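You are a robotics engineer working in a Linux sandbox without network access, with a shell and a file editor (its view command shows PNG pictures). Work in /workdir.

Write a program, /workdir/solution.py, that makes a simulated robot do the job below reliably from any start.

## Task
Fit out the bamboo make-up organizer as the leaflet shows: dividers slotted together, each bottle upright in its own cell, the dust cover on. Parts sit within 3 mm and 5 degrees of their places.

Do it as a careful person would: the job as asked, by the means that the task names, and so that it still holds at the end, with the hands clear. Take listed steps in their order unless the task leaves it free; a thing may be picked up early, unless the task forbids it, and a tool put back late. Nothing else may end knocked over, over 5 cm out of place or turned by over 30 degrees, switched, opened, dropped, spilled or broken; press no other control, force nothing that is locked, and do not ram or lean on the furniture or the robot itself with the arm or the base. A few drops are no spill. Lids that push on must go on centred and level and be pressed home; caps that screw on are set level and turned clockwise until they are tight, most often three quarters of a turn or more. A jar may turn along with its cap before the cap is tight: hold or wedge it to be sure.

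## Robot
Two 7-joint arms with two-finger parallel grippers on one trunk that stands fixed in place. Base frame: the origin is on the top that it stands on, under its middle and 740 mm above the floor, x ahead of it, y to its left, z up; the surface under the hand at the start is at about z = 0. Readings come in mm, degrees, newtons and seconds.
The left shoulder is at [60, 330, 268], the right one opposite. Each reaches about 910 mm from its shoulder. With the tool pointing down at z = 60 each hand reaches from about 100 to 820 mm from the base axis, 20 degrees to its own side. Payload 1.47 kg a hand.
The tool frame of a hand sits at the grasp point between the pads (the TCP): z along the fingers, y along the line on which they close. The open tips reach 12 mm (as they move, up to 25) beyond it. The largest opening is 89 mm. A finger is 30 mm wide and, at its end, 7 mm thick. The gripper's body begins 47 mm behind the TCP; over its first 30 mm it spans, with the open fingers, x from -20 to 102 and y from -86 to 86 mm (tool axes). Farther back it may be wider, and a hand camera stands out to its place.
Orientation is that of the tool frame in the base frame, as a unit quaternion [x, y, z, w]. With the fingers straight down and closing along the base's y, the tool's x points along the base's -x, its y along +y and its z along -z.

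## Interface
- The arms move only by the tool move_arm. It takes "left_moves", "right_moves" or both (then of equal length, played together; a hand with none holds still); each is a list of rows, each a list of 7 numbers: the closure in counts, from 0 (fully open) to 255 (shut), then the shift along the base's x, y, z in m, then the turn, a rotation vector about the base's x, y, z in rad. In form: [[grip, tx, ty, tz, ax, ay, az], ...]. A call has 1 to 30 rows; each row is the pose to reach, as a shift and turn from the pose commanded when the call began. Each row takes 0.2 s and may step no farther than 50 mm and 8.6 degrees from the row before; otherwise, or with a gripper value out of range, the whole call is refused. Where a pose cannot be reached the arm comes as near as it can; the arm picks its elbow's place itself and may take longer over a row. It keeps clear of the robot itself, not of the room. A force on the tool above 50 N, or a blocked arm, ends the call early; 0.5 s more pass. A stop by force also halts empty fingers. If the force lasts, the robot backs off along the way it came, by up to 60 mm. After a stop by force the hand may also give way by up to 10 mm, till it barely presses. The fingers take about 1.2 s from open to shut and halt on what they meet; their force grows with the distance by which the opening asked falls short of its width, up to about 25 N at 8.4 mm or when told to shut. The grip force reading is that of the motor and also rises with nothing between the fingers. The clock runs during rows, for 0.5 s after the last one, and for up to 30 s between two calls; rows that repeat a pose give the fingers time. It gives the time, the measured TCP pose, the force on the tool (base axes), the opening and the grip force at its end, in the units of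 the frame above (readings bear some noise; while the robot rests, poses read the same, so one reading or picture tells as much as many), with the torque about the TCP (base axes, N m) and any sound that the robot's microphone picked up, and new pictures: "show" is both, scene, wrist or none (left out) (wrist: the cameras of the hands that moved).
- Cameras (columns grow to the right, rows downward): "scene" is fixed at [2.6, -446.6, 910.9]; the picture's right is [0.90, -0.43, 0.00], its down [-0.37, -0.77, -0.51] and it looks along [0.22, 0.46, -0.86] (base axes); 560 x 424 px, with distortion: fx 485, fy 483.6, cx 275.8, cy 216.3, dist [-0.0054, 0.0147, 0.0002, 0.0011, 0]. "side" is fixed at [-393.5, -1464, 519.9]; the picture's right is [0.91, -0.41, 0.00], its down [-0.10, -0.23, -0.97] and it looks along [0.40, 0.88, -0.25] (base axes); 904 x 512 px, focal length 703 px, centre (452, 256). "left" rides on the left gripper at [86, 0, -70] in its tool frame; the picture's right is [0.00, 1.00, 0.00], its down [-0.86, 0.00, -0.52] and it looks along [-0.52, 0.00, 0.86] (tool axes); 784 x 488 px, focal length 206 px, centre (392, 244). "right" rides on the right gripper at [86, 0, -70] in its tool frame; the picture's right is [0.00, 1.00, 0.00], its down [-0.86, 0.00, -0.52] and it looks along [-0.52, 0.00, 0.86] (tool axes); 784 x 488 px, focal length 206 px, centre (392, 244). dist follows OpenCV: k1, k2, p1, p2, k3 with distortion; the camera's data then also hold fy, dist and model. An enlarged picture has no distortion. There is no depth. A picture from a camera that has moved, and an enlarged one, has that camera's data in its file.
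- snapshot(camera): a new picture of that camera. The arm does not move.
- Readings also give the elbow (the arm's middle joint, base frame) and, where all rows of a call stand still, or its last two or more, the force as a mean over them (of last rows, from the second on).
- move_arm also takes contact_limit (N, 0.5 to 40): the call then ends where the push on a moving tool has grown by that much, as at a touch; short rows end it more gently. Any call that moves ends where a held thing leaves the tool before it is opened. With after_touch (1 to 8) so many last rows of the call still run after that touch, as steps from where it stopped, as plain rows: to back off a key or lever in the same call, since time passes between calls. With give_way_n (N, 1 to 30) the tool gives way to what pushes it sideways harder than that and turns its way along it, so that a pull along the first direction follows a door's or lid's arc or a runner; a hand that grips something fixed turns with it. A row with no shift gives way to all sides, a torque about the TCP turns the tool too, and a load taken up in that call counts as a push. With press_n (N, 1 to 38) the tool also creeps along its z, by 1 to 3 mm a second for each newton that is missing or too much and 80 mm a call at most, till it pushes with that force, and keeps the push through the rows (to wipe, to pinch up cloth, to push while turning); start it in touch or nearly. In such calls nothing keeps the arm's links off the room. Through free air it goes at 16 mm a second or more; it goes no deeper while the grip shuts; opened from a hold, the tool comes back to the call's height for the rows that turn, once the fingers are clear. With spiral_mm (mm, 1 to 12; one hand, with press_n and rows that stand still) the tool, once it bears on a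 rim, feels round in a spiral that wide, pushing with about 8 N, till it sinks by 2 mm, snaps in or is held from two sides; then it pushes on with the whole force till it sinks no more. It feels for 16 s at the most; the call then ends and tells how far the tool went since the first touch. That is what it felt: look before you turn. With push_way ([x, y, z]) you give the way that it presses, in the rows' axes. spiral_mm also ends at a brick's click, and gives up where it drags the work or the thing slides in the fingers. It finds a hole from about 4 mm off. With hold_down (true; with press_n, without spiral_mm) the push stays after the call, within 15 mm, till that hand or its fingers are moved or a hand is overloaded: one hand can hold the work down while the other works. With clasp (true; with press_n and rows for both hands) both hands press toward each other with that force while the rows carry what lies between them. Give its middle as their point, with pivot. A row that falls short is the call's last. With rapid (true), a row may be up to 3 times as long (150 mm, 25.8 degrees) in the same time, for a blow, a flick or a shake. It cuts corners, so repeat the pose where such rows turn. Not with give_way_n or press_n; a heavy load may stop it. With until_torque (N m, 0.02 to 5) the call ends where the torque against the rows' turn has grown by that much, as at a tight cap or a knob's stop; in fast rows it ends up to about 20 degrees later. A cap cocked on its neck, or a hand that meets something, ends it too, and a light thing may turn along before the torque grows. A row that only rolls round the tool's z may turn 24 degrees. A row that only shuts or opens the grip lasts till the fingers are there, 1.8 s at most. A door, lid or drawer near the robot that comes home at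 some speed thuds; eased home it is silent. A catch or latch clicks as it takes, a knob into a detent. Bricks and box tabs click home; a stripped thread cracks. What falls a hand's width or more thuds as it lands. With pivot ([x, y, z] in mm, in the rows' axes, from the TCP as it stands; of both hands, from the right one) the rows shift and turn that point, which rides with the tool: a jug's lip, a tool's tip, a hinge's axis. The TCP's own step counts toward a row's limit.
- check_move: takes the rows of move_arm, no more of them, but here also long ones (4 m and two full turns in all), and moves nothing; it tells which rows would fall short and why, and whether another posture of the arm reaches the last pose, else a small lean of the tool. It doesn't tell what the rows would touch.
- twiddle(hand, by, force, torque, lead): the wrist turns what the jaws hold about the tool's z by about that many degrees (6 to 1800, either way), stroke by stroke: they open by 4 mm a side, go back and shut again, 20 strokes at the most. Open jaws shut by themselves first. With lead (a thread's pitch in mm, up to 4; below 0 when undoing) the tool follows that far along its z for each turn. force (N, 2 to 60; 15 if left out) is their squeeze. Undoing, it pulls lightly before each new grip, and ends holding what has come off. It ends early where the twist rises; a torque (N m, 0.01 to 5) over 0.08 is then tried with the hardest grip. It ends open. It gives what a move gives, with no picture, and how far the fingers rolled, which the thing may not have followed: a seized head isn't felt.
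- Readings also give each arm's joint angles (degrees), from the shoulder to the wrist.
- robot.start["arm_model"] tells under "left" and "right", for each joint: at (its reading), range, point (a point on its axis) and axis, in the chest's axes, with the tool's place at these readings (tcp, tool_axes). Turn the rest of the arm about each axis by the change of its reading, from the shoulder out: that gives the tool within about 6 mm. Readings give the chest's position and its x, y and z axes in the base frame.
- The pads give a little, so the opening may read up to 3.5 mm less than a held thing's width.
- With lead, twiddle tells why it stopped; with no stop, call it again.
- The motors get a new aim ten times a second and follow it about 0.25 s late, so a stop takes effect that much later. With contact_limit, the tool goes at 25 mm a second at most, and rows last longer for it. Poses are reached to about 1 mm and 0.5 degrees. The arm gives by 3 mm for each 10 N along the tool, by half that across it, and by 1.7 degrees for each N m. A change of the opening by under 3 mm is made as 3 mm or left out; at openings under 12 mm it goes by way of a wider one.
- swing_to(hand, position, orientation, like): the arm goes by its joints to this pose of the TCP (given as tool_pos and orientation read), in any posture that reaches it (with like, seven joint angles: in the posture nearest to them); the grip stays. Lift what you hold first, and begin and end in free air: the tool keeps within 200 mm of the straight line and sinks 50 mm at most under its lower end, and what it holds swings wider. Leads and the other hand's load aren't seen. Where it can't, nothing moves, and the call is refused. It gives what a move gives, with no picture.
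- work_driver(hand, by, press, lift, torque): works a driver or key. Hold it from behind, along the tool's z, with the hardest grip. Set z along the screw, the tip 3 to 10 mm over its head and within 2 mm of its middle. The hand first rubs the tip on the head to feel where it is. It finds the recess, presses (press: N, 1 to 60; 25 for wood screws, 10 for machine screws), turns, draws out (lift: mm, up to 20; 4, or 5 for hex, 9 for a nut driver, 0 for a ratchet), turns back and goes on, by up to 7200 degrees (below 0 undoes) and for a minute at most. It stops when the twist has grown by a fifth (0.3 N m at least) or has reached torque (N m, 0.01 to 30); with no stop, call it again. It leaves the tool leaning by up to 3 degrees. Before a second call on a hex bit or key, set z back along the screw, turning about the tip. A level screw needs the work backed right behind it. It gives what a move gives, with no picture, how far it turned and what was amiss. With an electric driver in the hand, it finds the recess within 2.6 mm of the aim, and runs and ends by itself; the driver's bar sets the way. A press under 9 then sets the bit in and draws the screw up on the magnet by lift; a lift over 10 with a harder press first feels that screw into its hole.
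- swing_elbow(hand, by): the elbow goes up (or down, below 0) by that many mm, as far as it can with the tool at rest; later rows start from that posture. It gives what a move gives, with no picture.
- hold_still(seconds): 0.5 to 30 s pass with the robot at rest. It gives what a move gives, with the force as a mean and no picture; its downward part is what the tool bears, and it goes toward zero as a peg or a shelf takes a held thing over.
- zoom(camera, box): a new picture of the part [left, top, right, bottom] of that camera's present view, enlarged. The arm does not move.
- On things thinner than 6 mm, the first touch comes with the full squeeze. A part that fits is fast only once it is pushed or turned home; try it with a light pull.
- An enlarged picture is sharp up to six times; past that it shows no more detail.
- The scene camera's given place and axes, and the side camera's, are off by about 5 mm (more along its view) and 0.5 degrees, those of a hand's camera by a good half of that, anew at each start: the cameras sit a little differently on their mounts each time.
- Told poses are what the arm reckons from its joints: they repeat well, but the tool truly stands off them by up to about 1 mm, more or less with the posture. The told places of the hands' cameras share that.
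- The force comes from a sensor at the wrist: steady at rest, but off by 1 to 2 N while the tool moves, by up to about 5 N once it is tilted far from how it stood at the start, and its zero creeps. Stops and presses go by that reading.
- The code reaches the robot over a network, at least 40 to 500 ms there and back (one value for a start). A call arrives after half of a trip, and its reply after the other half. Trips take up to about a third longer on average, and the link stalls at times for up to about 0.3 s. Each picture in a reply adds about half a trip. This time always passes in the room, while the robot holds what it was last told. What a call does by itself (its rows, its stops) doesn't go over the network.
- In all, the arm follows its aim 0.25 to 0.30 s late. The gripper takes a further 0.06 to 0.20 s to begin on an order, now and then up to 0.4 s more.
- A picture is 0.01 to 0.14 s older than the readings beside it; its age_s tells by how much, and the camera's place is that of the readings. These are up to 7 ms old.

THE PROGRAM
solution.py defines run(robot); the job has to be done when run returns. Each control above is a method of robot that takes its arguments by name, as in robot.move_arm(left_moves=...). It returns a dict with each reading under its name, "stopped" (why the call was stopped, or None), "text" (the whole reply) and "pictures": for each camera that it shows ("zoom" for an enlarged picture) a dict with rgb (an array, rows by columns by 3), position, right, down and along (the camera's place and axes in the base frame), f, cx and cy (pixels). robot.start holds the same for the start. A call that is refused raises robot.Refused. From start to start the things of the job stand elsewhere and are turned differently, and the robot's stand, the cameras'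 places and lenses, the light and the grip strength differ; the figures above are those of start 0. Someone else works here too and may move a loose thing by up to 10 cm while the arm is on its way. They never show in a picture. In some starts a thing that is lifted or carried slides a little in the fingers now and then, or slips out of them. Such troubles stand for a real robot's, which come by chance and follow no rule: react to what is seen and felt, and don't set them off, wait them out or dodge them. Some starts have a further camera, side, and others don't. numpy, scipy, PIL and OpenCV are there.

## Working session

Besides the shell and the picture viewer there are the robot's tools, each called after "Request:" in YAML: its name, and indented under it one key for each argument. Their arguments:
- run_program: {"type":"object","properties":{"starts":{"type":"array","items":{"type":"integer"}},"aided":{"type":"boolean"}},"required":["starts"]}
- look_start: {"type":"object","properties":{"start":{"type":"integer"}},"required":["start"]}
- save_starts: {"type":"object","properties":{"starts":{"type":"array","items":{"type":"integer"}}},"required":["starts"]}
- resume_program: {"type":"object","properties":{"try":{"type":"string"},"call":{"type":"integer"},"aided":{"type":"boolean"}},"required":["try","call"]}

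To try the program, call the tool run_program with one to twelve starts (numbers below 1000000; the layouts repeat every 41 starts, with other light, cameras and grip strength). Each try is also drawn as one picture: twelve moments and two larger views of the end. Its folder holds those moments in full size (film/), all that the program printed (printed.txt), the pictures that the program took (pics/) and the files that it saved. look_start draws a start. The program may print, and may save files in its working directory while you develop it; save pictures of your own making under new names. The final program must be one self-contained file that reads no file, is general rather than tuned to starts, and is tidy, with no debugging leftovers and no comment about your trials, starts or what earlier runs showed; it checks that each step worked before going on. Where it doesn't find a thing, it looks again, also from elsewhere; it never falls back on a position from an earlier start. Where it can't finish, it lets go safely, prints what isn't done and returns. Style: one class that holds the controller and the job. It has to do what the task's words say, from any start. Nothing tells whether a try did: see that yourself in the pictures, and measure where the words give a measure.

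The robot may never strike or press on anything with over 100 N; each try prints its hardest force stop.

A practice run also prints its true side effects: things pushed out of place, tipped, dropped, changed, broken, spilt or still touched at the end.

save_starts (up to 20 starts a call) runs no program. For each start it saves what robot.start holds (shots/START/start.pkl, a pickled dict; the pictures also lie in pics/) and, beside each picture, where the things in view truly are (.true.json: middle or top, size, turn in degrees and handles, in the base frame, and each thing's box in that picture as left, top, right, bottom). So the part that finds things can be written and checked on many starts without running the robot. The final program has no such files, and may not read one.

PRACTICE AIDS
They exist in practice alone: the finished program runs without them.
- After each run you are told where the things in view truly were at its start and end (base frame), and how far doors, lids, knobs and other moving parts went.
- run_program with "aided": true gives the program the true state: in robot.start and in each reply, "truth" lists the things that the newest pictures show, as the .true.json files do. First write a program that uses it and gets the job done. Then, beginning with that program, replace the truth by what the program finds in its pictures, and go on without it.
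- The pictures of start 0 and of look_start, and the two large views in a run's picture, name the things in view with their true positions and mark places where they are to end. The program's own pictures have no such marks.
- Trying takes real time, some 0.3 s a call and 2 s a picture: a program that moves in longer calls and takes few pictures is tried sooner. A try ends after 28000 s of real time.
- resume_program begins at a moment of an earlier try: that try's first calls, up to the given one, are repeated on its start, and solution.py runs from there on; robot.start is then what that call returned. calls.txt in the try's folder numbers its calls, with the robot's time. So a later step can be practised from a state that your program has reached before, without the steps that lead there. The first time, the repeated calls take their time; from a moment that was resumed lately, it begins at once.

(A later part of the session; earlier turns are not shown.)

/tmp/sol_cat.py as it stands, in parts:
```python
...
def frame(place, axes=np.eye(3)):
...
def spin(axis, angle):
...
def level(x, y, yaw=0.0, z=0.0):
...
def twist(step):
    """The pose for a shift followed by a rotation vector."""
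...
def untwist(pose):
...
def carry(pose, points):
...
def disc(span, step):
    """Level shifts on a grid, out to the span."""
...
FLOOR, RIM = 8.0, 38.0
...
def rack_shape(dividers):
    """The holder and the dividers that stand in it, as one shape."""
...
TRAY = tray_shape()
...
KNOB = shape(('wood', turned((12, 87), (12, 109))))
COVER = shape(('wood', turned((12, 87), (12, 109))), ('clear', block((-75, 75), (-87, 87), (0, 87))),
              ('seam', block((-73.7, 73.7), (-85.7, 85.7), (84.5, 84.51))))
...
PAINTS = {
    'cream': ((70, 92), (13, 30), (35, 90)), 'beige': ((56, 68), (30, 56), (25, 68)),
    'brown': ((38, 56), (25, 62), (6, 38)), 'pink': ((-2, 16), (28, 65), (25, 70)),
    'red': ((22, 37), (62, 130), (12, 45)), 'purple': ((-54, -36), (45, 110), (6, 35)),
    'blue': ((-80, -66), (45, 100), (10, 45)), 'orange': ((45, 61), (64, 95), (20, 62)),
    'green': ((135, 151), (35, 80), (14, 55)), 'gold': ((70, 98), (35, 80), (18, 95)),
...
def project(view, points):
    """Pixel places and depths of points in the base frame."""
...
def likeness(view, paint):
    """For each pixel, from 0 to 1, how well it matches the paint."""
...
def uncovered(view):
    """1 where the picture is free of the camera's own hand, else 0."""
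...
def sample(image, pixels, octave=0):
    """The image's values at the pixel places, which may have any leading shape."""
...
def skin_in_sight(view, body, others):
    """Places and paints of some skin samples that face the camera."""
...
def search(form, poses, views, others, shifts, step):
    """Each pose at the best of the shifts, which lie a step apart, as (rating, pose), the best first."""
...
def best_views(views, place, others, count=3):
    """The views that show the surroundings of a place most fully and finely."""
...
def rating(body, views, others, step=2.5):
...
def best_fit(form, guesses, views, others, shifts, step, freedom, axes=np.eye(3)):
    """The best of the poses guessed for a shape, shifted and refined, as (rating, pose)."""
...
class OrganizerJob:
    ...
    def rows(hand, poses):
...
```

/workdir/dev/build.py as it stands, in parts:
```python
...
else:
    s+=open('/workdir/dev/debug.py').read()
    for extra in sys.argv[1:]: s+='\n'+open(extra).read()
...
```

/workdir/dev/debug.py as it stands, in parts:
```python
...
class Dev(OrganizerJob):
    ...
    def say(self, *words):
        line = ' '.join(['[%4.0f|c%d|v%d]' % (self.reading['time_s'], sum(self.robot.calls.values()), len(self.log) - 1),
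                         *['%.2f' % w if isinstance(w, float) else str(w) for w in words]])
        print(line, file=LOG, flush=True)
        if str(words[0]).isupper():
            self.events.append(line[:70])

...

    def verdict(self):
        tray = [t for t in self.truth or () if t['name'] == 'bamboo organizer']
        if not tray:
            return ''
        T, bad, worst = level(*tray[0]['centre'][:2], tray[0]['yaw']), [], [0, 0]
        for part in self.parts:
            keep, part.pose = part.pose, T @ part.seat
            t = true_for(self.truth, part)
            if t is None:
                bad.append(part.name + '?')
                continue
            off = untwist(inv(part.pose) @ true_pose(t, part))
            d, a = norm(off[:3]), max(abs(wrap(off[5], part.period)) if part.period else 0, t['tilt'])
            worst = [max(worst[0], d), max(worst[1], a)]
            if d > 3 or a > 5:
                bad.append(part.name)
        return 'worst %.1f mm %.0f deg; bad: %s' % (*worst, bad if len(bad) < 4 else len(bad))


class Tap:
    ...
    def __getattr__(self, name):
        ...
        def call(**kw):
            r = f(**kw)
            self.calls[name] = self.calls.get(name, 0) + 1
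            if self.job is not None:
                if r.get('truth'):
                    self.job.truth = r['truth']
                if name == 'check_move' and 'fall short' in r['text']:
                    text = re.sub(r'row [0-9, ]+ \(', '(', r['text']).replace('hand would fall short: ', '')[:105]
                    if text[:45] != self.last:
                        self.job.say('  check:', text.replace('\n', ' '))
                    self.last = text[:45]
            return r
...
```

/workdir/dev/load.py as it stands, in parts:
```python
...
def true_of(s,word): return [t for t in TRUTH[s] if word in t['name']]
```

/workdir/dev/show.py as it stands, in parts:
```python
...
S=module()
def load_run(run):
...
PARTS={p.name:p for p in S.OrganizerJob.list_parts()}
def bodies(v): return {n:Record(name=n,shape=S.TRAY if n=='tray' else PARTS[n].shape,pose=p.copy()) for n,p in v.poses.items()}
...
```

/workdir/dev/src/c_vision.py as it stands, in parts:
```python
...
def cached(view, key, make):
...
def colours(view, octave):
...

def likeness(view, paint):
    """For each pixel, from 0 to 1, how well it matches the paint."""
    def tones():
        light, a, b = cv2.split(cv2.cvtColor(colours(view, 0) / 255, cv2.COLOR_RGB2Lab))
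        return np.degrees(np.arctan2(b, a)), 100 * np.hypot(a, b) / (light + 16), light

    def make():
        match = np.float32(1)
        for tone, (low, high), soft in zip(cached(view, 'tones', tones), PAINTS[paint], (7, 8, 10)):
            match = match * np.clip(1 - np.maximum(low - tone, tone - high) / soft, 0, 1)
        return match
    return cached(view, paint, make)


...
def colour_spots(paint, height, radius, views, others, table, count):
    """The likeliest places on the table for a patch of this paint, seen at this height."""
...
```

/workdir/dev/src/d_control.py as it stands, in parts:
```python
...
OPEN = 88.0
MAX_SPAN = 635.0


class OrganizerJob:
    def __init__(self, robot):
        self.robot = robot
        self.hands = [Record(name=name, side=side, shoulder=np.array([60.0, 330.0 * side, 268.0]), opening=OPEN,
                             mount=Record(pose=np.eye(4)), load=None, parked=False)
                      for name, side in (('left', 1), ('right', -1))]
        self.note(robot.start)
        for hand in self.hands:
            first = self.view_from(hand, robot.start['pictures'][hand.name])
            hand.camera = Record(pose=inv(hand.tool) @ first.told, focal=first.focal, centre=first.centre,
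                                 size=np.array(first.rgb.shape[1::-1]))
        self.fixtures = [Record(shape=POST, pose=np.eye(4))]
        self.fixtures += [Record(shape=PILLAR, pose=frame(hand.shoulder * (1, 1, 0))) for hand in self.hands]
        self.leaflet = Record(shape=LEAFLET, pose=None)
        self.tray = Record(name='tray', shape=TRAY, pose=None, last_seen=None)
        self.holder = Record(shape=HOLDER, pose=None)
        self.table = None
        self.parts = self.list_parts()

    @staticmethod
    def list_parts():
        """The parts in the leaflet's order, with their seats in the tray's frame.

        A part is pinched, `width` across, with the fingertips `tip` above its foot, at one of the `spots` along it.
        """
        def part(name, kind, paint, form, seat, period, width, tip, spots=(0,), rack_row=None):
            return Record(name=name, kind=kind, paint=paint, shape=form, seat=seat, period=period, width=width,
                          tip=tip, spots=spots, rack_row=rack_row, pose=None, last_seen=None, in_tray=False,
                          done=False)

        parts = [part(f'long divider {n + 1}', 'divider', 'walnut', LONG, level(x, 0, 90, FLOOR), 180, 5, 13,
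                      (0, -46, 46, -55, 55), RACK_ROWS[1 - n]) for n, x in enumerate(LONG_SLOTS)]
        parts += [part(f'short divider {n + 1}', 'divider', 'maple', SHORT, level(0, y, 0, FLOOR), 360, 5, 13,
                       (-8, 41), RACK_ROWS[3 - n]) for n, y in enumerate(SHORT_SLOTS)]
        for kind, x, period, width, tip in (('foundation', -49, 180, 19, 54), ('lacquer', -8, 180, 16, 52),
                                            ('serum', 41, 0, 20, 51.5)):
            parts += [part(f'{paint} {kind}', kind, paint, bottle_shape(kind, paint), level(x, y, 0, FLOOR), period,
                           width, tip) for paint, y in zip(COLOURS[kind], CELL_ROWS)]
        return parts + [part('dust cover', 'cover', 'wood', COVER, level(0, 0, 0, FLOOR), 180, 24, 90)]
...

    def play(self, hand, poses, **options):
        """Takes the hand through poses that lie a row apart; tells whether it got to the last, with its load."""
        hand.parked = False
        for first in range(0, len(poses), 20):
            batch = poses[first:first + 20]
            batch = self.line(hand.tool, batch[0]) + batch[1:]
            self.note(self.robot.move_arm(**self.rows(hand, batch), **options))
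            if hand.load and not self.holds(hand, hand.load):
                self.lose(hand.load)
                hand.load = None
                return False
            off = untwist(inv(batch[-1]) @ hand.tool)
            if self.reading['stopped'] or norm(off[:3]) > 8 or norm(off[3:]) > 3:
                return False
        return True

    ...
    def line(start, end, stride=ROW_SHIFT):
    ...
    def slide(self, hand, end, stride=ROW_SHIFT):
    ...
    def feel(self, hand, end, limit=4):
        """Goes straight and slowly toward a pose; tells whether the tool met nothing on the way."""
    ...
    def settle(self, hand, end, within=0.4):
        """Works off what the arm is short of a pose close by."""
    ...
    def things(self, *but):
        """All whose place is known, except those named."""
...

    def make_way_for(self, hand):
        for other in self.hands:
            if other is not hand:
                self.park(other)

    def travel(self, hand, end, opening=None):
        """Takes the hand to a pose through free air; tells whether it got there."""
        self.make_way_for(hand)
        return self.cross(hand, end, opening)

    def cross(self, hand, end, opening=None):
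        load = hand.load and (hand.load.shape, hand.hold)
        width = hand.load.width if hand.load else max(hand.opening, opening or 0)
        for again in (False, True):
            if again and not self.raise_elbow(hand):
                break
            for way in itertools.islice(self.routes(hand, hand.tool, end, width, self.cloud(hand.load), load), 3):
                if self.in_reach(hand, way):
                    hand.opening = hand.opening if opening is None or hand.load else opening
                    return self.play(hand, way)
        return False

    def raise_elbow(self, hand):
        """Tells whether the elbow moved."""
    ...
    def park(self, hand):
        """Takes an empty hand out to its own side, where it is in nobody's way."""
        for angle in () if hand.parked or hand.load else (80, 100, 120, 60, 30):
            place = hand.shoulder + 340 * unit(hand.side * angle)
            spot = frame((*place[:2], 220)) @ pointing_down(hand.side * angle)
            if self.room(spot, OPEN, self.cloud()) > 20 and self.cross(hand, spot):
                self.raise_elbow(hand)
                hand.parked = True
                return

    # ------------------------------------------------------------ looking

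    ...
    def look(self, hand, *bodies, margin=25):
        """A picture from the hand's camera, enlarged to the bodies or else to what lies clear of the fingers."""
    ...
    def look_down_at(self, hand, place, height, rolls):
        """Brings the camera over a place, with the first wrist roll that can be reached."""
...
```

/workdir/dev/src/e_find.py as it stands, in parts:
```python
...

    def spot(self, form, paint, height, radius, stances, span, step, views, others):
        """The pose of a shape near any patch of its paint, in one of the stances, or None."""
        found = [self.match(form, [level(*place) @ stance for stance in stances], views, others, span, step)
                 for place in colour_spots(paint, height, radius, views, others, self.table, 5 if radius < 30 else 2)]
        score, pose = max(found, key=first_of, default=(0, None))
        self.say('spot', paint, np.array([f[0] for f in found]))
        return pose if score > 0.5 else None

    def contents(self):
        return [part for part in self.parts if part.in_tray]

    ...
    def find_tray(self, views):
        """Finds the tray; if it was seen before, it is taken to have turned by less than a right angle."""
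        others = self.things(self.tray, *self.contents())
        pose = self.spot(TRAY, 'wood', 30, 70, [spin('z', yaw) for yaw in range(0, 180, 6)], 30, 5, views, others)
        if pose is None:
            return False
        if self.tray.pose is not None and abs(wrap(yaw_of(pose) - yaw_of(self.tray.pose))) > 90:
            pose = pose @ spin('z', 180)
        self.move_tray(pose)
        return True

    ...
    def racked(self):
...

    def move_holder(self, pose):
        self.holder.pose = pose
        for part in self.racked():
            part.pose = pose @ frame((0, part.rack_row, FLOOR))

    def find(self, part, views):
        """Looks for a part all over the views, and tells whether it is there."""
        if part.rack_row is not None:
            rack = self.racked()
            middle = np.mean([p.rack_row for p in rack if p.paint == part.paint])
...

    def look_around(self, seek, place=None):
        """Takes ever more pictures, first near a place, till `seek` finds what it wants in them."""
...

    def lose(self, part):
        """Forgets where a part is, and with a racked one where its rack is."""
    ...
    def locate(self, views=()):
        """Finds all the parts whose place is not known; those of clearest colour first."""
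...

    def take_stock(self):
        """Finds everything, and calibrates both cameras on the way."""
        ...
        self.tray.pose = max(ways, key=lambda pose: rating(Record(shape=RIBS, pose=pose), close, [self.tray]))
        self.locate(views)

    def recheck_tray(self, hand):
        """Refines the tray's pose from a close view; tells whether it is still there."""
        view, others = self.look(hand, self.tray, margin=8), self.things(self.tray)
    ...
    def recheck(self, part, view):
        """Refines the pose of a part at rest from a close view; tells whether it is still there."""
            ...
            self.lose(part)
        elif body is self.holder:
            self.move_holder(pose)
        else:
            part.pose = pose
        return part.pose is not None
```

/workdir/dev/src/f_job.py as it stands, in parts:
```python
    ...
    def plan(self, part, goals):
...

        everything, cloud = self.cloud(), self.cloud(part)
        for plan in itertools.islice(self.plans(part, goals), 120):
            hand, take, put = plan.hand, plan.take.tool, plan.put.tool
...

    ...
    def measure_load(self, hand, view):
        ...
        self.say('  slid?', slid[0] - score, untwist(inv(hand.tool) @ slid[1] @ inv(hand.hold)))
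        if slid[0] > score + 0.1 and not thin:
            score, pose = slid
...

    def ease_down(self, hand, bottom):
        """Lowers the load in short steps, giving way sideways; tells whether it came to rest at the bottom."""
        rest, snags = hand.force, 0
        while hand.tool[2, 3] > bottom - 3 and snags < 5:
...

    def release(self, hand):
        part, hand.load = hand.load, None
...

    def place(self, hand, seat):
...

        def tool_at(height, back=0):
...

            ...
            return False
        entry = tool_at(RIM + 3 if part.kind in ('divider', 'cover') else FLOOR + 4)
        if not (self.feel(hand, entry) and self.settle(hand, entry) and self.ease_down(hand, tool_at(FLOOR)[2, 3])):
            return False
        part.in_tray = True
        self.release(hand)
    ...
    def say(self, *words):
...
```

View /tmp/m1.png

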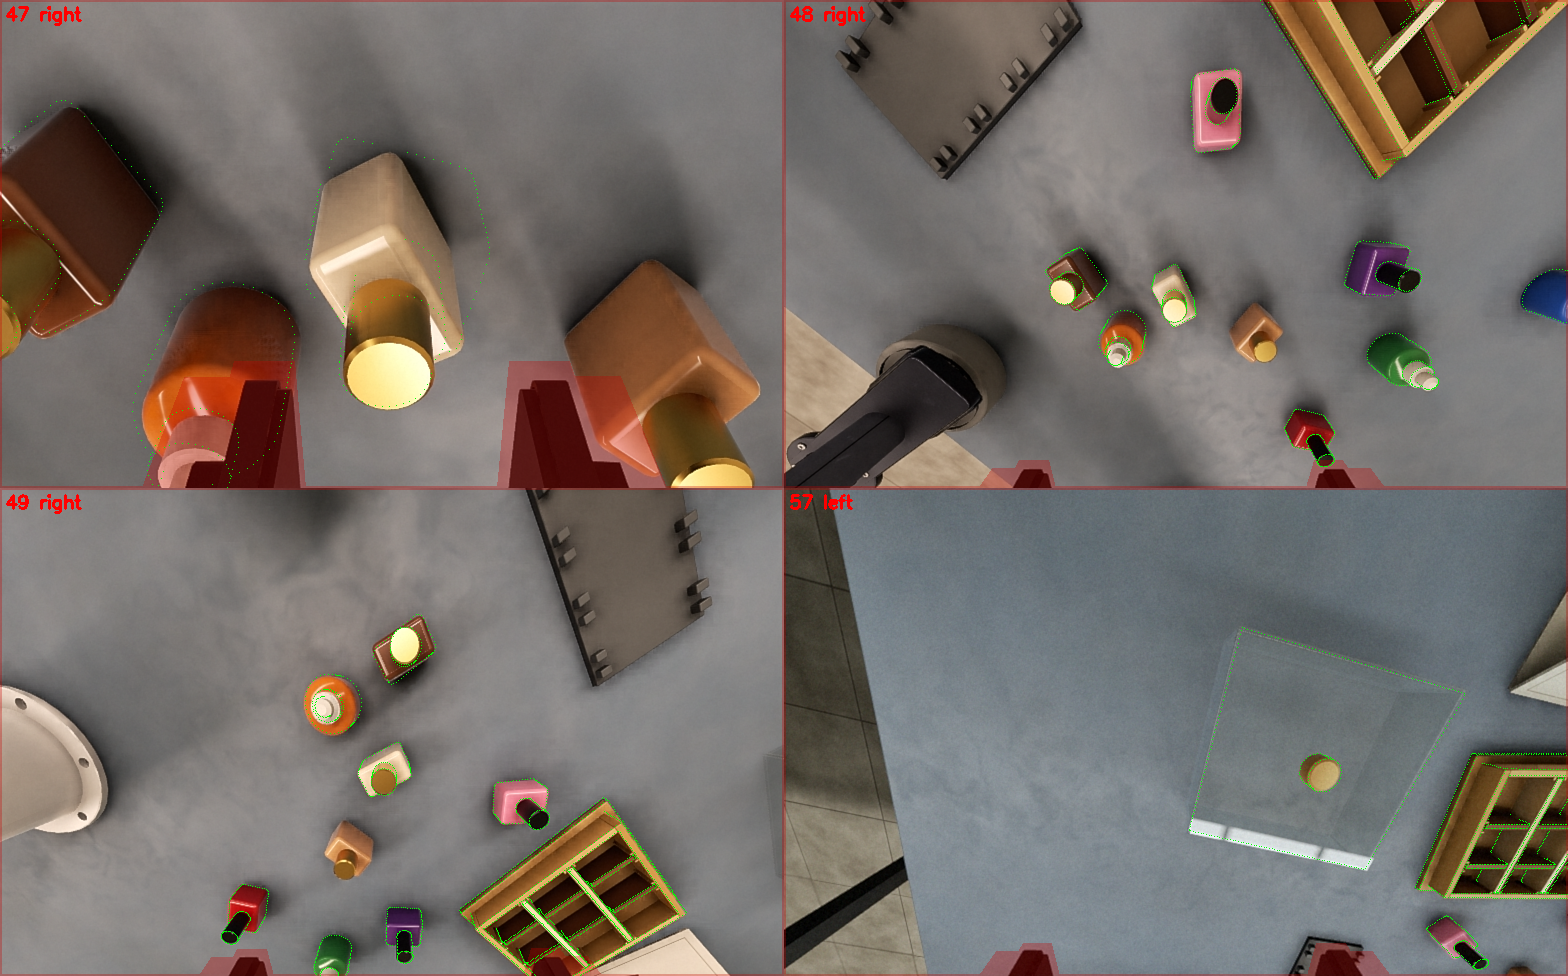

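View /tmp/m2.png

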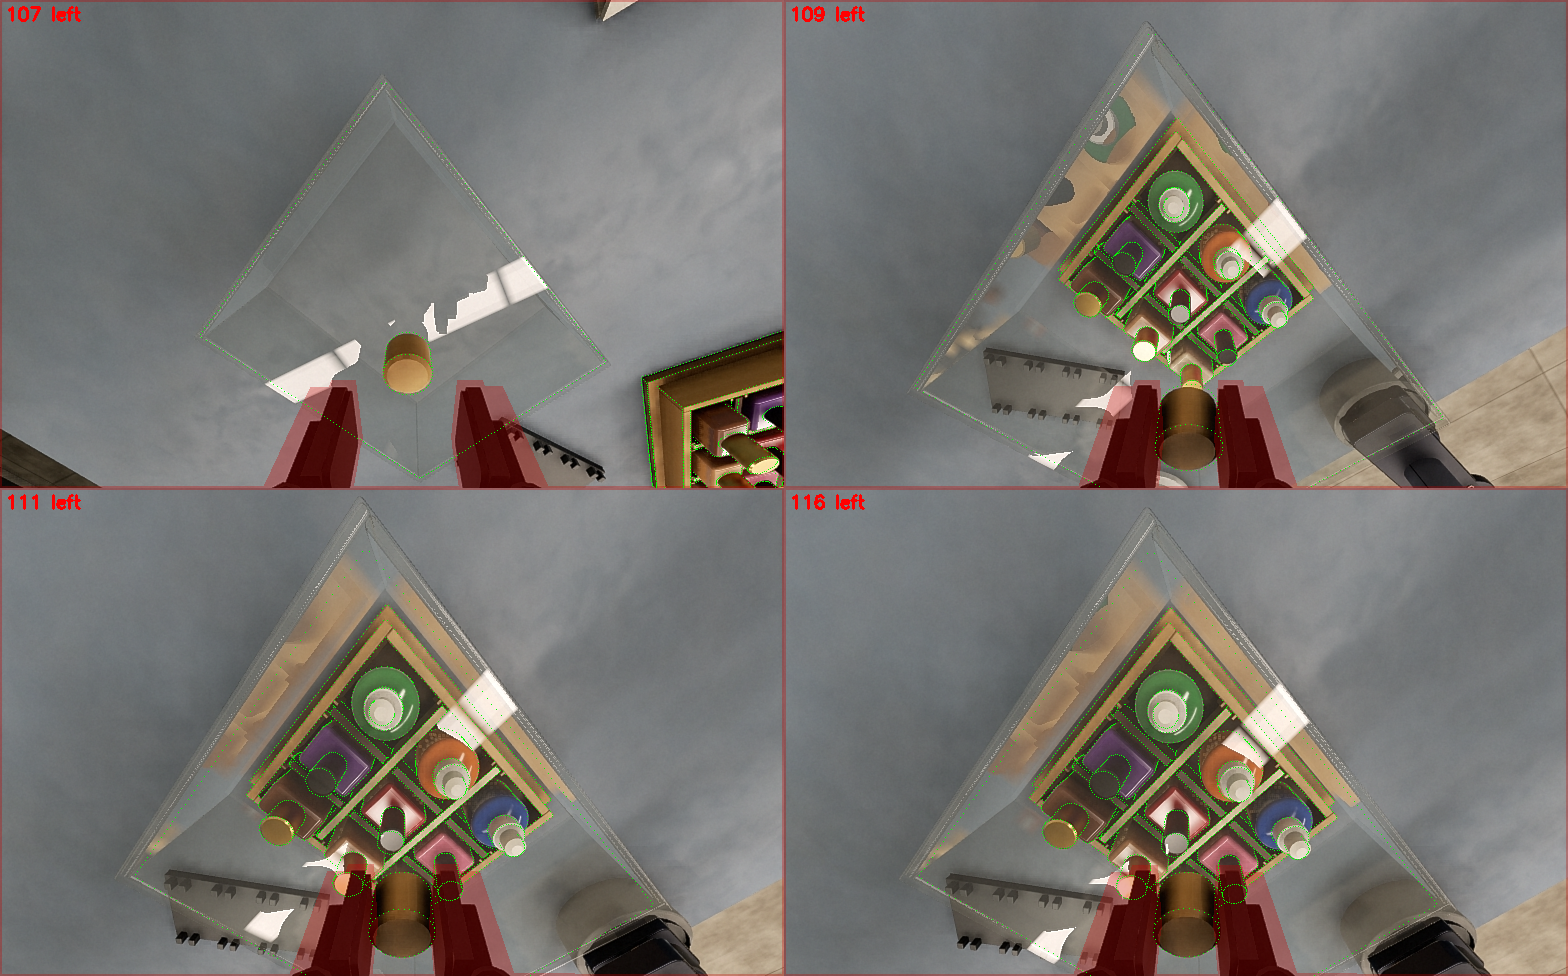

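```bash
cd /workdir && python3 - <<'E'
import glob,re,numpy as np
for f in sorted(glob.glob('runs/01[6-8]*/log.txt')):
    L=open(f).read().split('\n'); out=[]
    for l in L:
        m=re.search(r'\] (load|recheck .*?|tray \S+) [0-9.]+ \[(.*)\]',l)
        if m:
            v=np.array(m.group(2).split(),float)
            if np.abs(v[:3 if m.group(1)=='load' else 2]).max()>2.5: out.append(l[:110])
        if 'DROP' in l or 'SOUND' in l or 'LOSE' in l: out.append(l[:200])
    print(f,len([l for l in L if '] grip' in l]),'grips'); print('\n'.join(out[:7]))
E
cat runs/018_start57/printed.txt | tail -8 | cut -c1-200
```

```text
runs/016_start42/log.txt 0 grips

runs/016_start44/log.txt 14 grips

runs/016_start51/log.txt 3 grips
[ 327|c382|v27] load 0.73 [-7.09 -0.28 -2.7  -0.01  5.38  0.31]
[ 332|c385|v28] load 0.80 [-2.83 -0.04 10.26 -0.05  6.04 -0.22]
runs/016_start55/log.txt 0 grips

runs/016_start56/log.txt 3 grips
[ 304|c231|v27] load 0.84 [ 1.96  0.18 -3.67  0.06 -1.09  0.28]
runs/016_start57/log.txt 3 grips
[ 286|c194|v28] load 0.87 [-6.87 -0.12 -1.93 -0.19  6.17  0.2 ]
runs/018_start42/log.txt 0 grips

runs/018_start51/log.txt 4 grips
[ 569|c713|v47] recheck cream foundation 0.27 [-9.22  1.27  9.4 ]
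[ 569|c713|v47] LOSE cream foundation [245.1 -54.   -0. ] {'name': 'cream foundation bottle', 'centre': [238.0, -60.0, 37.0], 'size': [24.0, 39.0, 74.0], 'yaw': 173.0, 'tilt': 0, 'foot_top_z': [0.0, 7
[ 600|c748|v50] recheck cream foundation 0.27 [7.39 1.52 0.5 ]
[ 600|c748|v50] LOSE cream foundation [604.02 113.88   0.  ] {'name': 'cream foundation bottle', 'centre': [238.0, -60.0, 37.0], 'size': [24.0, 39.0, 74.0], 'yaw': 173.0, 'tilt': 0, 'foot_top_z': [0.0
[ 646|c779|v58] recheck cream foundation 0.30 [ -9.8    0.26 -12.82]
[ 646|c779|v58] LOSE cream foundation [245.26 -53.76  -0.  ] {'name': 'cream foundation bottle', 'centre': [238.0, -60.0, 37.0], 'size': [24.0, 39.0, 74.0], 'yaw': 173.0, 'tilt': 0, 'foot_top_z': [0.0
runs/018_start57/log.txt 14 grips
[1070|c1036|v109] load 0.47 [-3.4  -0.49  3.8   0.03 -2.77 -0.37]
runs/018_start58/log.txt 14 grips
[ 611|c894|v42] recheck cream foundation 0.82 [-1.69 -3.52 -3.09]
[1022|c1214|v106] recheck dust cover 0.57 [ 1.53  6.21 -0.22]
runs/018_start62/log.txt 14 grips
[1132|c970|v116] load 0.49 [-2.9   0.17  3.79  0.15 -0.58  0.27]
runs/018_start65/log.txt 0 grips

Stopped: still held. Not done: dust cover
[1070|c1036|v109] LOADOFF [ 5.36  0.61 -3.13] yaw -0.05 tilt 1 gap 23.
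[1076|c1040|v111] LOADOFF [ 5.18  0.52 -3.49] yaw -0.70 tilt 3 gap 23.
[1098|c1057|v111] NOT PLACED None
[1102|c1063|v114] LOADOFF [ 3.69  0.15 -3.27] yaw -0.39 tilt 0 gap 23.
[1108|c1067|v116] LOADOFF [ 3.86  0.42 -3.29] yaw -0.77 tilt 1 gap 23.
[1130|c1084|v116] NOT PLACED None
END done 13 events 9 worst 94.1 mm 1 deg; bad: ['dust cover'] cpu 61
```

```bash
cd /workdir
cat > /tmp/c1.py <<'E'
import sys; sys.path.insert(0,'/workdir/dev')
from show import *
ims=[]
for run,i in (('018_start57',109),('018_start62',116),('018_start58',109),('016_start44',-4)):
    V=load_run(run)
    idx=[k for k,v in enumerate(V) if v.load=='dust cover']; i=idx[1]; v=V[i]; B=bodies(v); c=B['dust cover']
    print(run,idx,v.focal, S.untwist(S.inv(v.tool)@c.pose)[:3])
    for P in ([75,87,87],[-75,-87,87],[75,-87,87],[-75,87,87]):
        u,_=S.project(v,S.carry(c.pose,[P]))
        if u[0,1]<200: break
    s=4; im=cv2.resize(v.rgb[...,::-1],None,fx=s,fy=s,interpolation=cv2.INTER_CUBIC)
    for (x,y,z),col in (((75,87,87),(0,0,255)),((73.7,85.7,84.5),(0,255,0)),((72,84,84),(255,0,0))):
        pts=[(a*x,t*y,z) for a in(-1,1) for t in np.linspace(-1,1,30)]+[(t*x,a*y,z) for a in(-1,1) for t in np.linspace(-1,1,30)]
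        for p in ((S.project(v,S.carry(c.pose,pts))[0]+.5)*s).astype(int): cv2.circle(im,tuple(map(int,p)),2,col,-1)
    x0=int(np.clip(u[0,0]*s-390,0,784*s-780)); y0=int(max(u[0,1]*s-40,0))
    ims.append(im[y0:y0+480,x0:x0+780])
cv2.imwrite('/tmp/m.png',np.vstack([np.hstack(ims[:2]),np.hstack(ims[2:])]))
E
python3 /tmp/c1.py
```

```text
018_start57 [108, 109, 110, 111, 112, 113, 114, 115, 116, 117, 118, 119, 120, 121, 122] 295.4 [ -0.   0. 115.]
018_start62 [115, 116, 117, 118, 119, 120, 121, 122, 123, 124, 125, 126, 127, 128, 129] 295.4 [  0.   0. 115.]
018_start58 [108, 109, 110, 111] 406.6 [  0.   0. 115.]
016_start44 [68, 69, 70] 248.7 [  0.   0. 115.]
```

View /tmp/m.png

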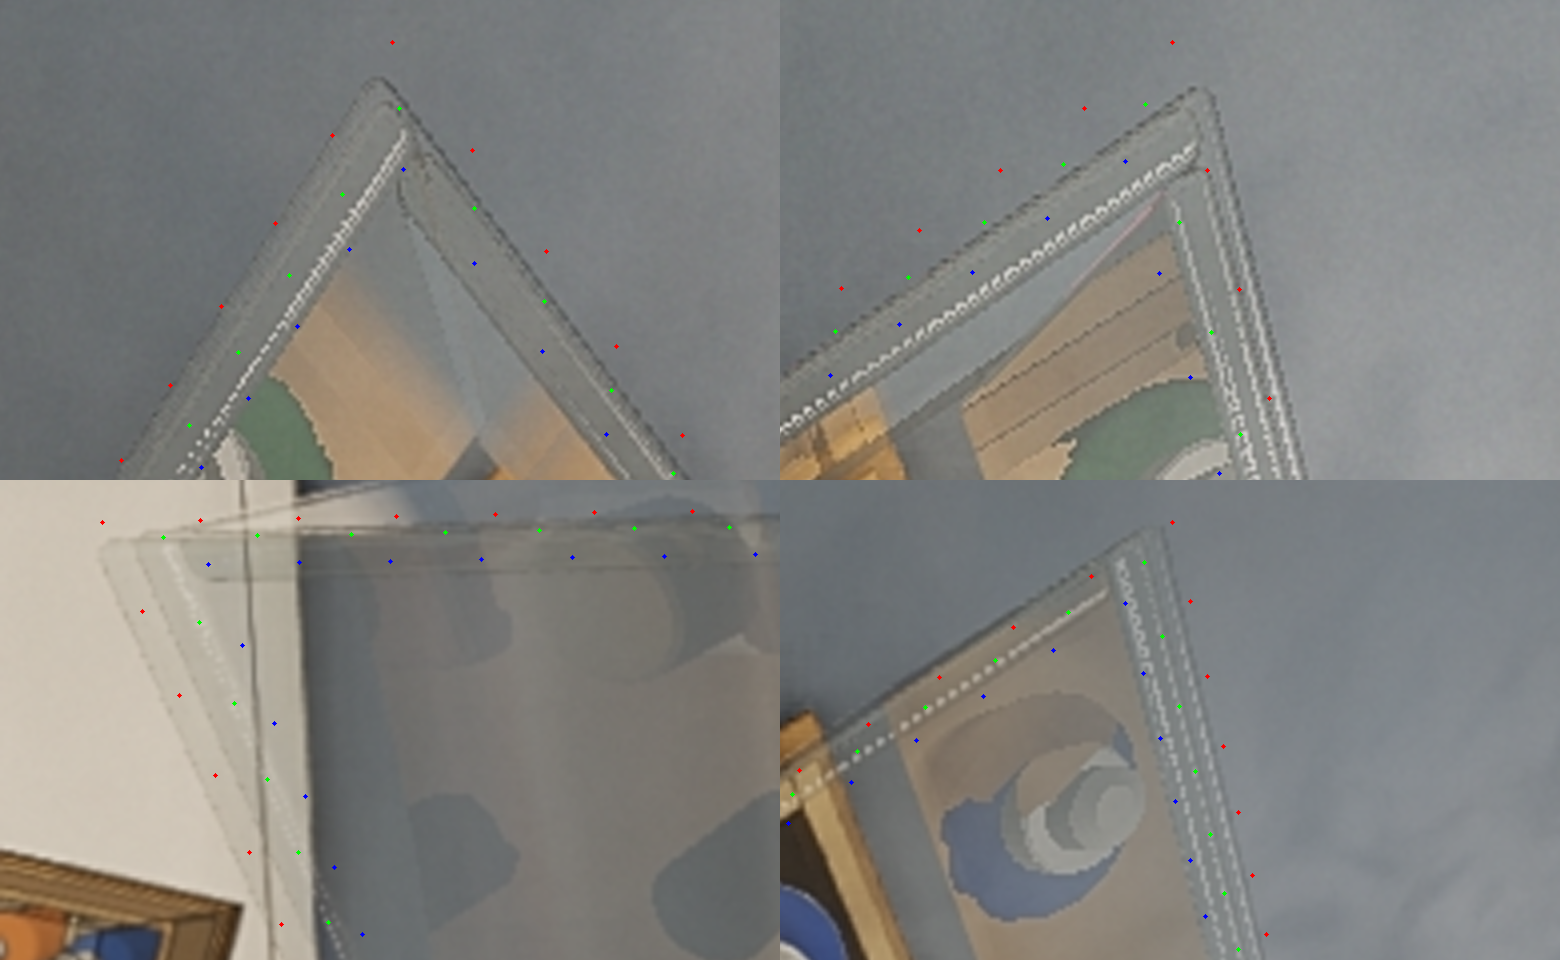

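```bash
cd /workdir && cat > dev/c13.py <<'E'
import sys,glob,os; sys.path.insert(0,'/workdir/dev')
from show import *
for run in sorted(glob.glob('/workdir/runs/01[68]*')):
    run=os.path.basename(run); V=load_run(run)[:14]; s=int(run.split('start')[1])%41
    B={}
    for c in ('cream','beige','brown'):
        t=true_of(s,c+' foundation')[0]; B[c]=S.level(*t['centre'][:2],t['yaw'])
    for v in V: v.mount=[w for w in V if w.hand==v.hand][-1].mount
    out=[]
    for c,P in B.items():
        views=S.best_views(V,S.carry(P,(0,0,37)),[])
        sc,P=S.best_fit(PARTS[c+' foundation'].shape,[P],views,[],S.disc(6,2),2,S.ON_TABLE)
        row=[S.rating(Record(shape=PARTS[k+' foundation'].shape,pose=P),views,[]) for k in B]
        tones=[]
        for v in views:
            pts,pa=S.skin_in_sight(v,Record(shape=PARTS[c+' foundation'].shape,pose=P),[]); px=S.project(v,pts[pa==c])[0]; px=px[S.sample(S.uncovered(v),px)>.9]
            S.likeness(v,c); tones.append(np.array([S.sample(t,px) for t in v.cache['tones']]).T)
        out.append('%s %s'%(np.array(row),np.median(np.vstack(tones),0).round().astype(int)))
    print(run[4:],*out)
E
python3 dev/c13.py
```

```text
start42 [0.81 0.65 0.65] [78 24 69] [0.49 0.61 0.55] [59 54 35] [0.51 0.52 0.58] [51 63 17]
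start44 [0.69 0.5  0.5 ] [82 21 58] [0.5  0.65 0.5 ] [63 47 39] [0.55 0.56 0.68] [49 46 14]
start51 [0.6 0.5 0.5] [90 16 76] [0.45 0.54 0.48] [61 49 37] [0.41 0.41 0.45] [47 23 29]
start55 [0.65 0.47 0.47] [82 25 63] [0.4  0.57 0.41] [62 46 44] [0.42 0.44 0.61] [49 44 16]
start56 [0.78 0.63 0.63] [77 17 62] [0.36 0.45 0.41] [59 43 30] [0.42 0.43 0.55] [45 47 19]
start57 [0.63 0.47 0.47] [78 28 48] [0.54 0.72 0.56] [62 52 44] [0.33 0.34 0.49] [49 51 14]
start42 [0.74 0.55 0.55] [79 24 63] [0.51 0.6  0.52] [62 44 46] [0.59 0.59 0.72] [49 64 15]
start51 [0.65 0.69 0.55] [69 33 49] [0.55 0.67 0.62] [59 58 39] [0.46 0.47 0.61] [44 55 14]
start57 [0.81 0.62 0.62] [80 26 56] [0.52 0.68 0.58] [61 49 43] [0.49 0.5  0.62] [46 44 12]
start58 [0.69 0.54 0.53] [77 25 48] [0.53 0.65 0.54] [58 43 51] [0.53 0.54 0.66] [44 45 21]
start62 [0.7 0.5 0.5] [80 23 72] [0.35 0.44 0.35] [62 51 52] [0.36 0.38 0.46] [48 41 15]
start65 [0.7  0.53 0.53] [78 22 41] [0.5  0.61 0.53] [61 45 32] [0.49 0.5  0.63] [46 43 20]
```

```bash
cd /workdir && cat > /tmp/ed.py <<'E'
import re
def sub(f,a,b,n=1):
    p='/workdir/dev/'+f; s=open(p).read()
    assert s.count(a)>=1,(f,a[:60]); assert n!=1 or s.count(a)==1,('many',f,a[:60])
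    open(p,'w').write(s.replace(a,b))
def between(f,a,b,new):
    p='/workdir/dev/'+f; s=open(p).read(); i=s.index(a); j=s.index(b,i+1) if b else len(s)
    open(p,'w').write(s[:i]+new+s[j:])
E
cp /tmp/ed.py dev/ed.py; cat > /tmp/e1.py <<'E'
import sys; sys.path.insert(0,'/workdir/dev')
from ed import *
between('src/d_control.py','''    @staticmethod
    def rows(''','    def play(','''    @staticmethod
    def rows(hand, poses):
        """The robot's rows for the poses; their turns run on past half a circle."""
        grip = int(np.interp(hand.opening, (0, 8.1, 15.9, 26.1, 46.8, 68.1, 88), (255, 230, 210, 180, 120, 60, 0)))
        rows, before = [], np.zeros(3)
        for pose in poses:
            turn = np.radians(untwist(pose @ inv(hand.tool))[3:])
            before = min(turn, turn * (1 - 2 * np.pi / max(norm(turn), 1e-6)), key=lambda way: norm(way - before))
            rows.append([grip, *((pose[:3, 3] - hand.tool[:3, 3]) / 1000).tolist(), *before.tolist()])
        return {hand.name + '_moves': rows}

''')
between('src/d_control.py','    def make_way_for(','    def cross(','''    def make_way_for(self, hand):
        """Parks the other hand, and tells whether that is now out of the way."""
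        return all(self.park(other) for other in self.hands if other is not hand)

    def travel(self, hand, end, opening=None):
        """Takes the hand to a pose through free air; tells whether it got there."""
        return self.make_way_for(hand) and self.cross(hand, end, opening)

''')
sub('src/d_control.py','''                hand.parked = True
                return
''','''                hand.parked = True
                break
        return hand.parked
''')
sub('src/f_job.py','''            self.make_way_for(hand)
            there =''','''            if not self.make_way_for(hand):
                continue
            there =''')
sub('src/f_job.py','''        everything, cloud = self.cloud(), self.cloud(part)
''','''        for hand in self.hands:
            if not hand.parked:
                self.raise_elbow(hand)
        everything, cloud = self.cloud(), self.cloud(part)
''')
# foundations
sub('src/c_vision.py','''def likeness(view, paint):
    """For each pixel, from 0 to 1, how well it matches the paint."""
    def tones():
        light, a, b = cv2.split(cv2.cvtColor(colours(view, 0) / 255, cv2.COLOR_RGB2Lab))
        return np.degrees(np.arctan2(b, a)), 100 * np.hypot(a, b) / (light + 16), light

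    def make():
        match = np.float32(1)
        for tone, (low, high), soft in zip(cached(view, 'tones', tones), PAINTS[paint], (7, 8, 10)):
''','''def tones(view):
    """Each pixel's hue, saturation and lightness."""
    def make():
        light, a, b = cv2.split(cv2.cvtColor(colours(view, 0) / 255, cv2.COLOR_RGB2Lab))
        return np.degrees(np.arctan2(b, a)), 100 * np.hypot(a, b) / (light + 16), light
    return cached(view, 'tones', make)


def likeness(view, paint):
    """For each pixel, from 0 to 1, how well it matches the paint."""
    def make():
        match = np.float32(1)
        for tone, (low, high), soft in zip(tones(view), PAINTS[paint], (7, 8, 10)):
''')
between('src/e_find.py','    def spot(','    def contents(','''    def spot(self, form, paint, height, radius, stances, span, step, views, others):
        """The best match of a shape near any patch of its paint, in one of the stances, as (rating, pose)."""
        found = [self.match(form, [level(*place) @ stance for stance in stances], views, others, span, step)
                 for place in colour_spots(paint, height, radius, views, others, self.table, 5 if radius < 30 else 2)]
        self.say('spot', paint, np.array([f[0] for f in found]))
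        return max(found, key=first_of, default=(0, np.eye(4)))

''')
sub('src/e_find.py','''        pose = self.spot(TRAY, 'wood', 30, 70, [spin('z', yaw) for yaw in range(0, 180, 6)], 30, 5, views, others)
        if pose is None:
''','''        stances = [spin('z', yaw) for yaw in range(0, 180, 6)]
        score, pose = self.spot(TRAY, 'wood', 30, 70, stances, 30, 5, views, others)
        if score < FOUND:
''')
between('src/e_find.py','    def find(self','    def look_around(','''    def of_kind(self, kind):
        return [part for part in self.parts if part.kind == kind]

    def find(self, part, views):
        """Looks for a part all over the views, and tells whether it is there.

        Any foundation that is not yet accounted for will do, as their shades lie close together.
        """
        others = self.things(part)
        if part.rack_row is not None:
            rack = self.racked()
            middle = np.mean([p.rack_row for p in rack if p.paint == part.paint])
            stances = [spin('z', yaw) @ frame((0, -middle, 0)) for yaw in range(0, 360, 6)]
            score, pose = self.spot(rack_shape(rack), part.paint, 30, 45, stances, 35, 5, views, others)
        elif part.kind == 'cover':
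            score, pose = self.spot(KNOB, 'wood', 104, 12, [np.eye(4)], 12, 2, views, others)
            _, pose = self.match(COVER, [pose @ spin('z', yaw) for yaw in range(0, 180, 2)], views, others, 2, 2)
        else:
            stances = [spin('z', yaw) for yaw in range(0, part.period or 1, 20)]
            score, pose = max((self.spot(like.shape, like.paint, 25, 18, stances, 12, 3, views, others)
                               for like in (self.of_kind(part.kind) if part.kind == 'foundation' else [part])),
                              key=first_of)
        if score >= FOUND:
            self.put_at(part, pose)
        return score >= FOUND

''')
between('src/e_find.py','    def move_holder(','    def of_kind(','''    def put_at(self, part, pose):
        """Notes where a part is; for a racked one the pose is its holder's."""
        if part.rack_row is None:
            part.pose = pose
            return
        self.holder.pose = pose
        for divider in self.racked():
            divider.pose = pose @ frame((0, divider.rack_row, FLOOR))

''')
sub('src/e_find.py','''        elif body is self.holder:
            self.move_holder(pose)
        else:
            part.pose = pose
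''','''        else:
            self.put_at(part, pose)
''')
sub('src/e_find.py','''    def take_stock(self):''','''    def inspect(self, part):
        """A close view from above that confirms the part, which is sought anew if it is not where it was."""
        for _ in range(4):
            self.locate()
            place = part.pose[:2, 3]
            for hand in sorted(self.hands, key=lambda hand: hand.parked):
                if self.look_down_at(hand, place, 200, (0, 50, -50, 100, -100)):
                    view = self.look(hand, part)
                    if self.recheck(part, view):
                        return view
                    break
            else:
                self.lose(part)
        raise RuntimeError(f'the {part.name} could not be seen closely')

    def sort_foundations(self):
        """Tells the foundations apart by their order in hue and lightness, which no colour cast upsets."""
        seen = []
        for part in self.of_kind('foundation'):
            view = self.inspect(part)
            points, paints = skin_in_sight(view, part, self.things(part))
            hue, _, light = (np.median(sample(tone, project(view, points[paints == part.paint])[0]))
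                             for tone in tones(view))
            seen.append((hue + light / 2, part.pose))
            self.say('tone', hue, light)
        for part, (_, pose) in zip(self.of_kind('foundation'), sorted(seen, key=first_of, reverse=True)):
            part.pose = pose

    def take_stock(self):''')
sub('src/e_find.py','''        self.locate(views)

''','''        self.locate(views)
        self.sort_foundations()

''')
sub('src/d_control.py','MAX_SPAN = 635.0\n','MAX_SPAN = 635.0\nFOUND = 0.5\n')
# cover
sub('src/f_job.py','''    def release(self''','''    def hook_over(self, hand, seat):
        """Gets the cover's edge over the tray: one corner first, drawn against the walls, then the rest."""
        def tool(lean, out, depth):
            corner = np.array([72.0, 84.0, 0.0])
            tipped = twist(np.r_[corner + (out, out, RIM - FLOOR - depth), -3.8 * lean, 4.4 * lean, 0])
            return self.tray.pose @ seat @ tipped @ frame(-corner) @ inv(hand.hold)

        stages = (1, 4, -5), (1, 4, 7), (1, -3, 7), (0, -3, 8)
        if not (self.slide(hand, tool(1, 4, -9)) and self.slide(hand, tool(*stages[0]))):
            return False
        rest = hand.force
        for start, end in zip(stages, stages[1:]):
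            for step in np.linspace(start, end, 8)[1:]:
                if not self.play(hand, [tool(*step)] * 2) or hand.force[2] - rest[2] > 3.5:
                    return False
                self.say('  hook', step, (hand.force - rest) @ (self.tray.pose @ seat)[:3, :3])
        return True

    def release(self''')
sub('src/f_job.py','''        entry = tool_at(RIM + 3 if part.kind in ('divider', 'cover') else FLOOR + 4)
        if not (self.feel(hand, entry) and self.settle(hand, entry) and self.ease_down(hand, tool_at(FLOOR)[2, 3])):
            return False
''','''        rest, entry = hand.force, tool_at(RIM + 3 if part.kind == 'divider' else FLOOR + 4)
        entered = self.hook_over(hand, seat) if part.kind == 'cover' else \\
            self.feel(hand, entry) and self.settle(hand, entry)
        if not (entered and self.ease_down(hand, tool_at(FLOOR)[2, 3], rest)):
            return False
''')
sub('src/f_job.py','def ease_down(self, hand, bottom):','def ease_down(self, hand, bottom, rest):')
sub('src/f_job.py','rest, snags = hand.force, 0','snags = 0')
sub('src/f_job.py',"if slid[0] > score + 0.1 and not thin:","if slid[0] > score + 0.1 and part.kind not in ('divider', 'cover'):")
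sub('debug.py','''    def ease_down(self, hand, bottom):
        self.steps = []
        ok = super().ease_down(hand, bottom)''','''    def ease_down(self, hand, bottom, rest):
        self.steps = []
        ok = super().ease_down(hand, bottom, rest)''')
sub('debug.py','''                    self.job.truth = r['truth']
''','''                    self.job.watch(r['truth'])
''')
sub('debug.py','''    def verdict(self):''','''    def watch(self, truth):
        old, self.truth = getattr(self, 'known', []), truth
        busy = [p for p in self.parts if p is getattr(self, 'current', None) and p.name in getattr(self, 'gripped', ())]
        for t in truth:
            same = [o for o in old if o['name'] == t['name']]
            d = min((norm(np.subtract(o['centre'], t['centre'])) for o in same), default=0)
            if d > 4 and not any(p.kind in t['name'] for p in busy) and len(same) == 1 + ('divider' in t['name'] and 'holder' not in t['name']):
                self.say('MOVED', t['name'][:14], t['centre'], 'by %.0f' % d, 'tilt', t['tilt'], 'yaw', t['yaw'], same[0]['yaw'])
        self.known = truth + [o for o in old if not any(t['name'] == o['name'] for t in truth)]

    def pick(self, part, plan):
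        self.current = part
        return super().pick(part, plan)

    def set_fingers(self, hand, opening):
        if opening == 0:
            self.gripped = [self.current.name]
        return super().set_fingers(hand, opening)

    def verdict(self):''')
sub('debug.py',"self.events.append(line[:70])","self.events.append(line[:90])")
E
python3 /tmp/e1.py && python3 dev/build.py
```

```text
1484 lines
```

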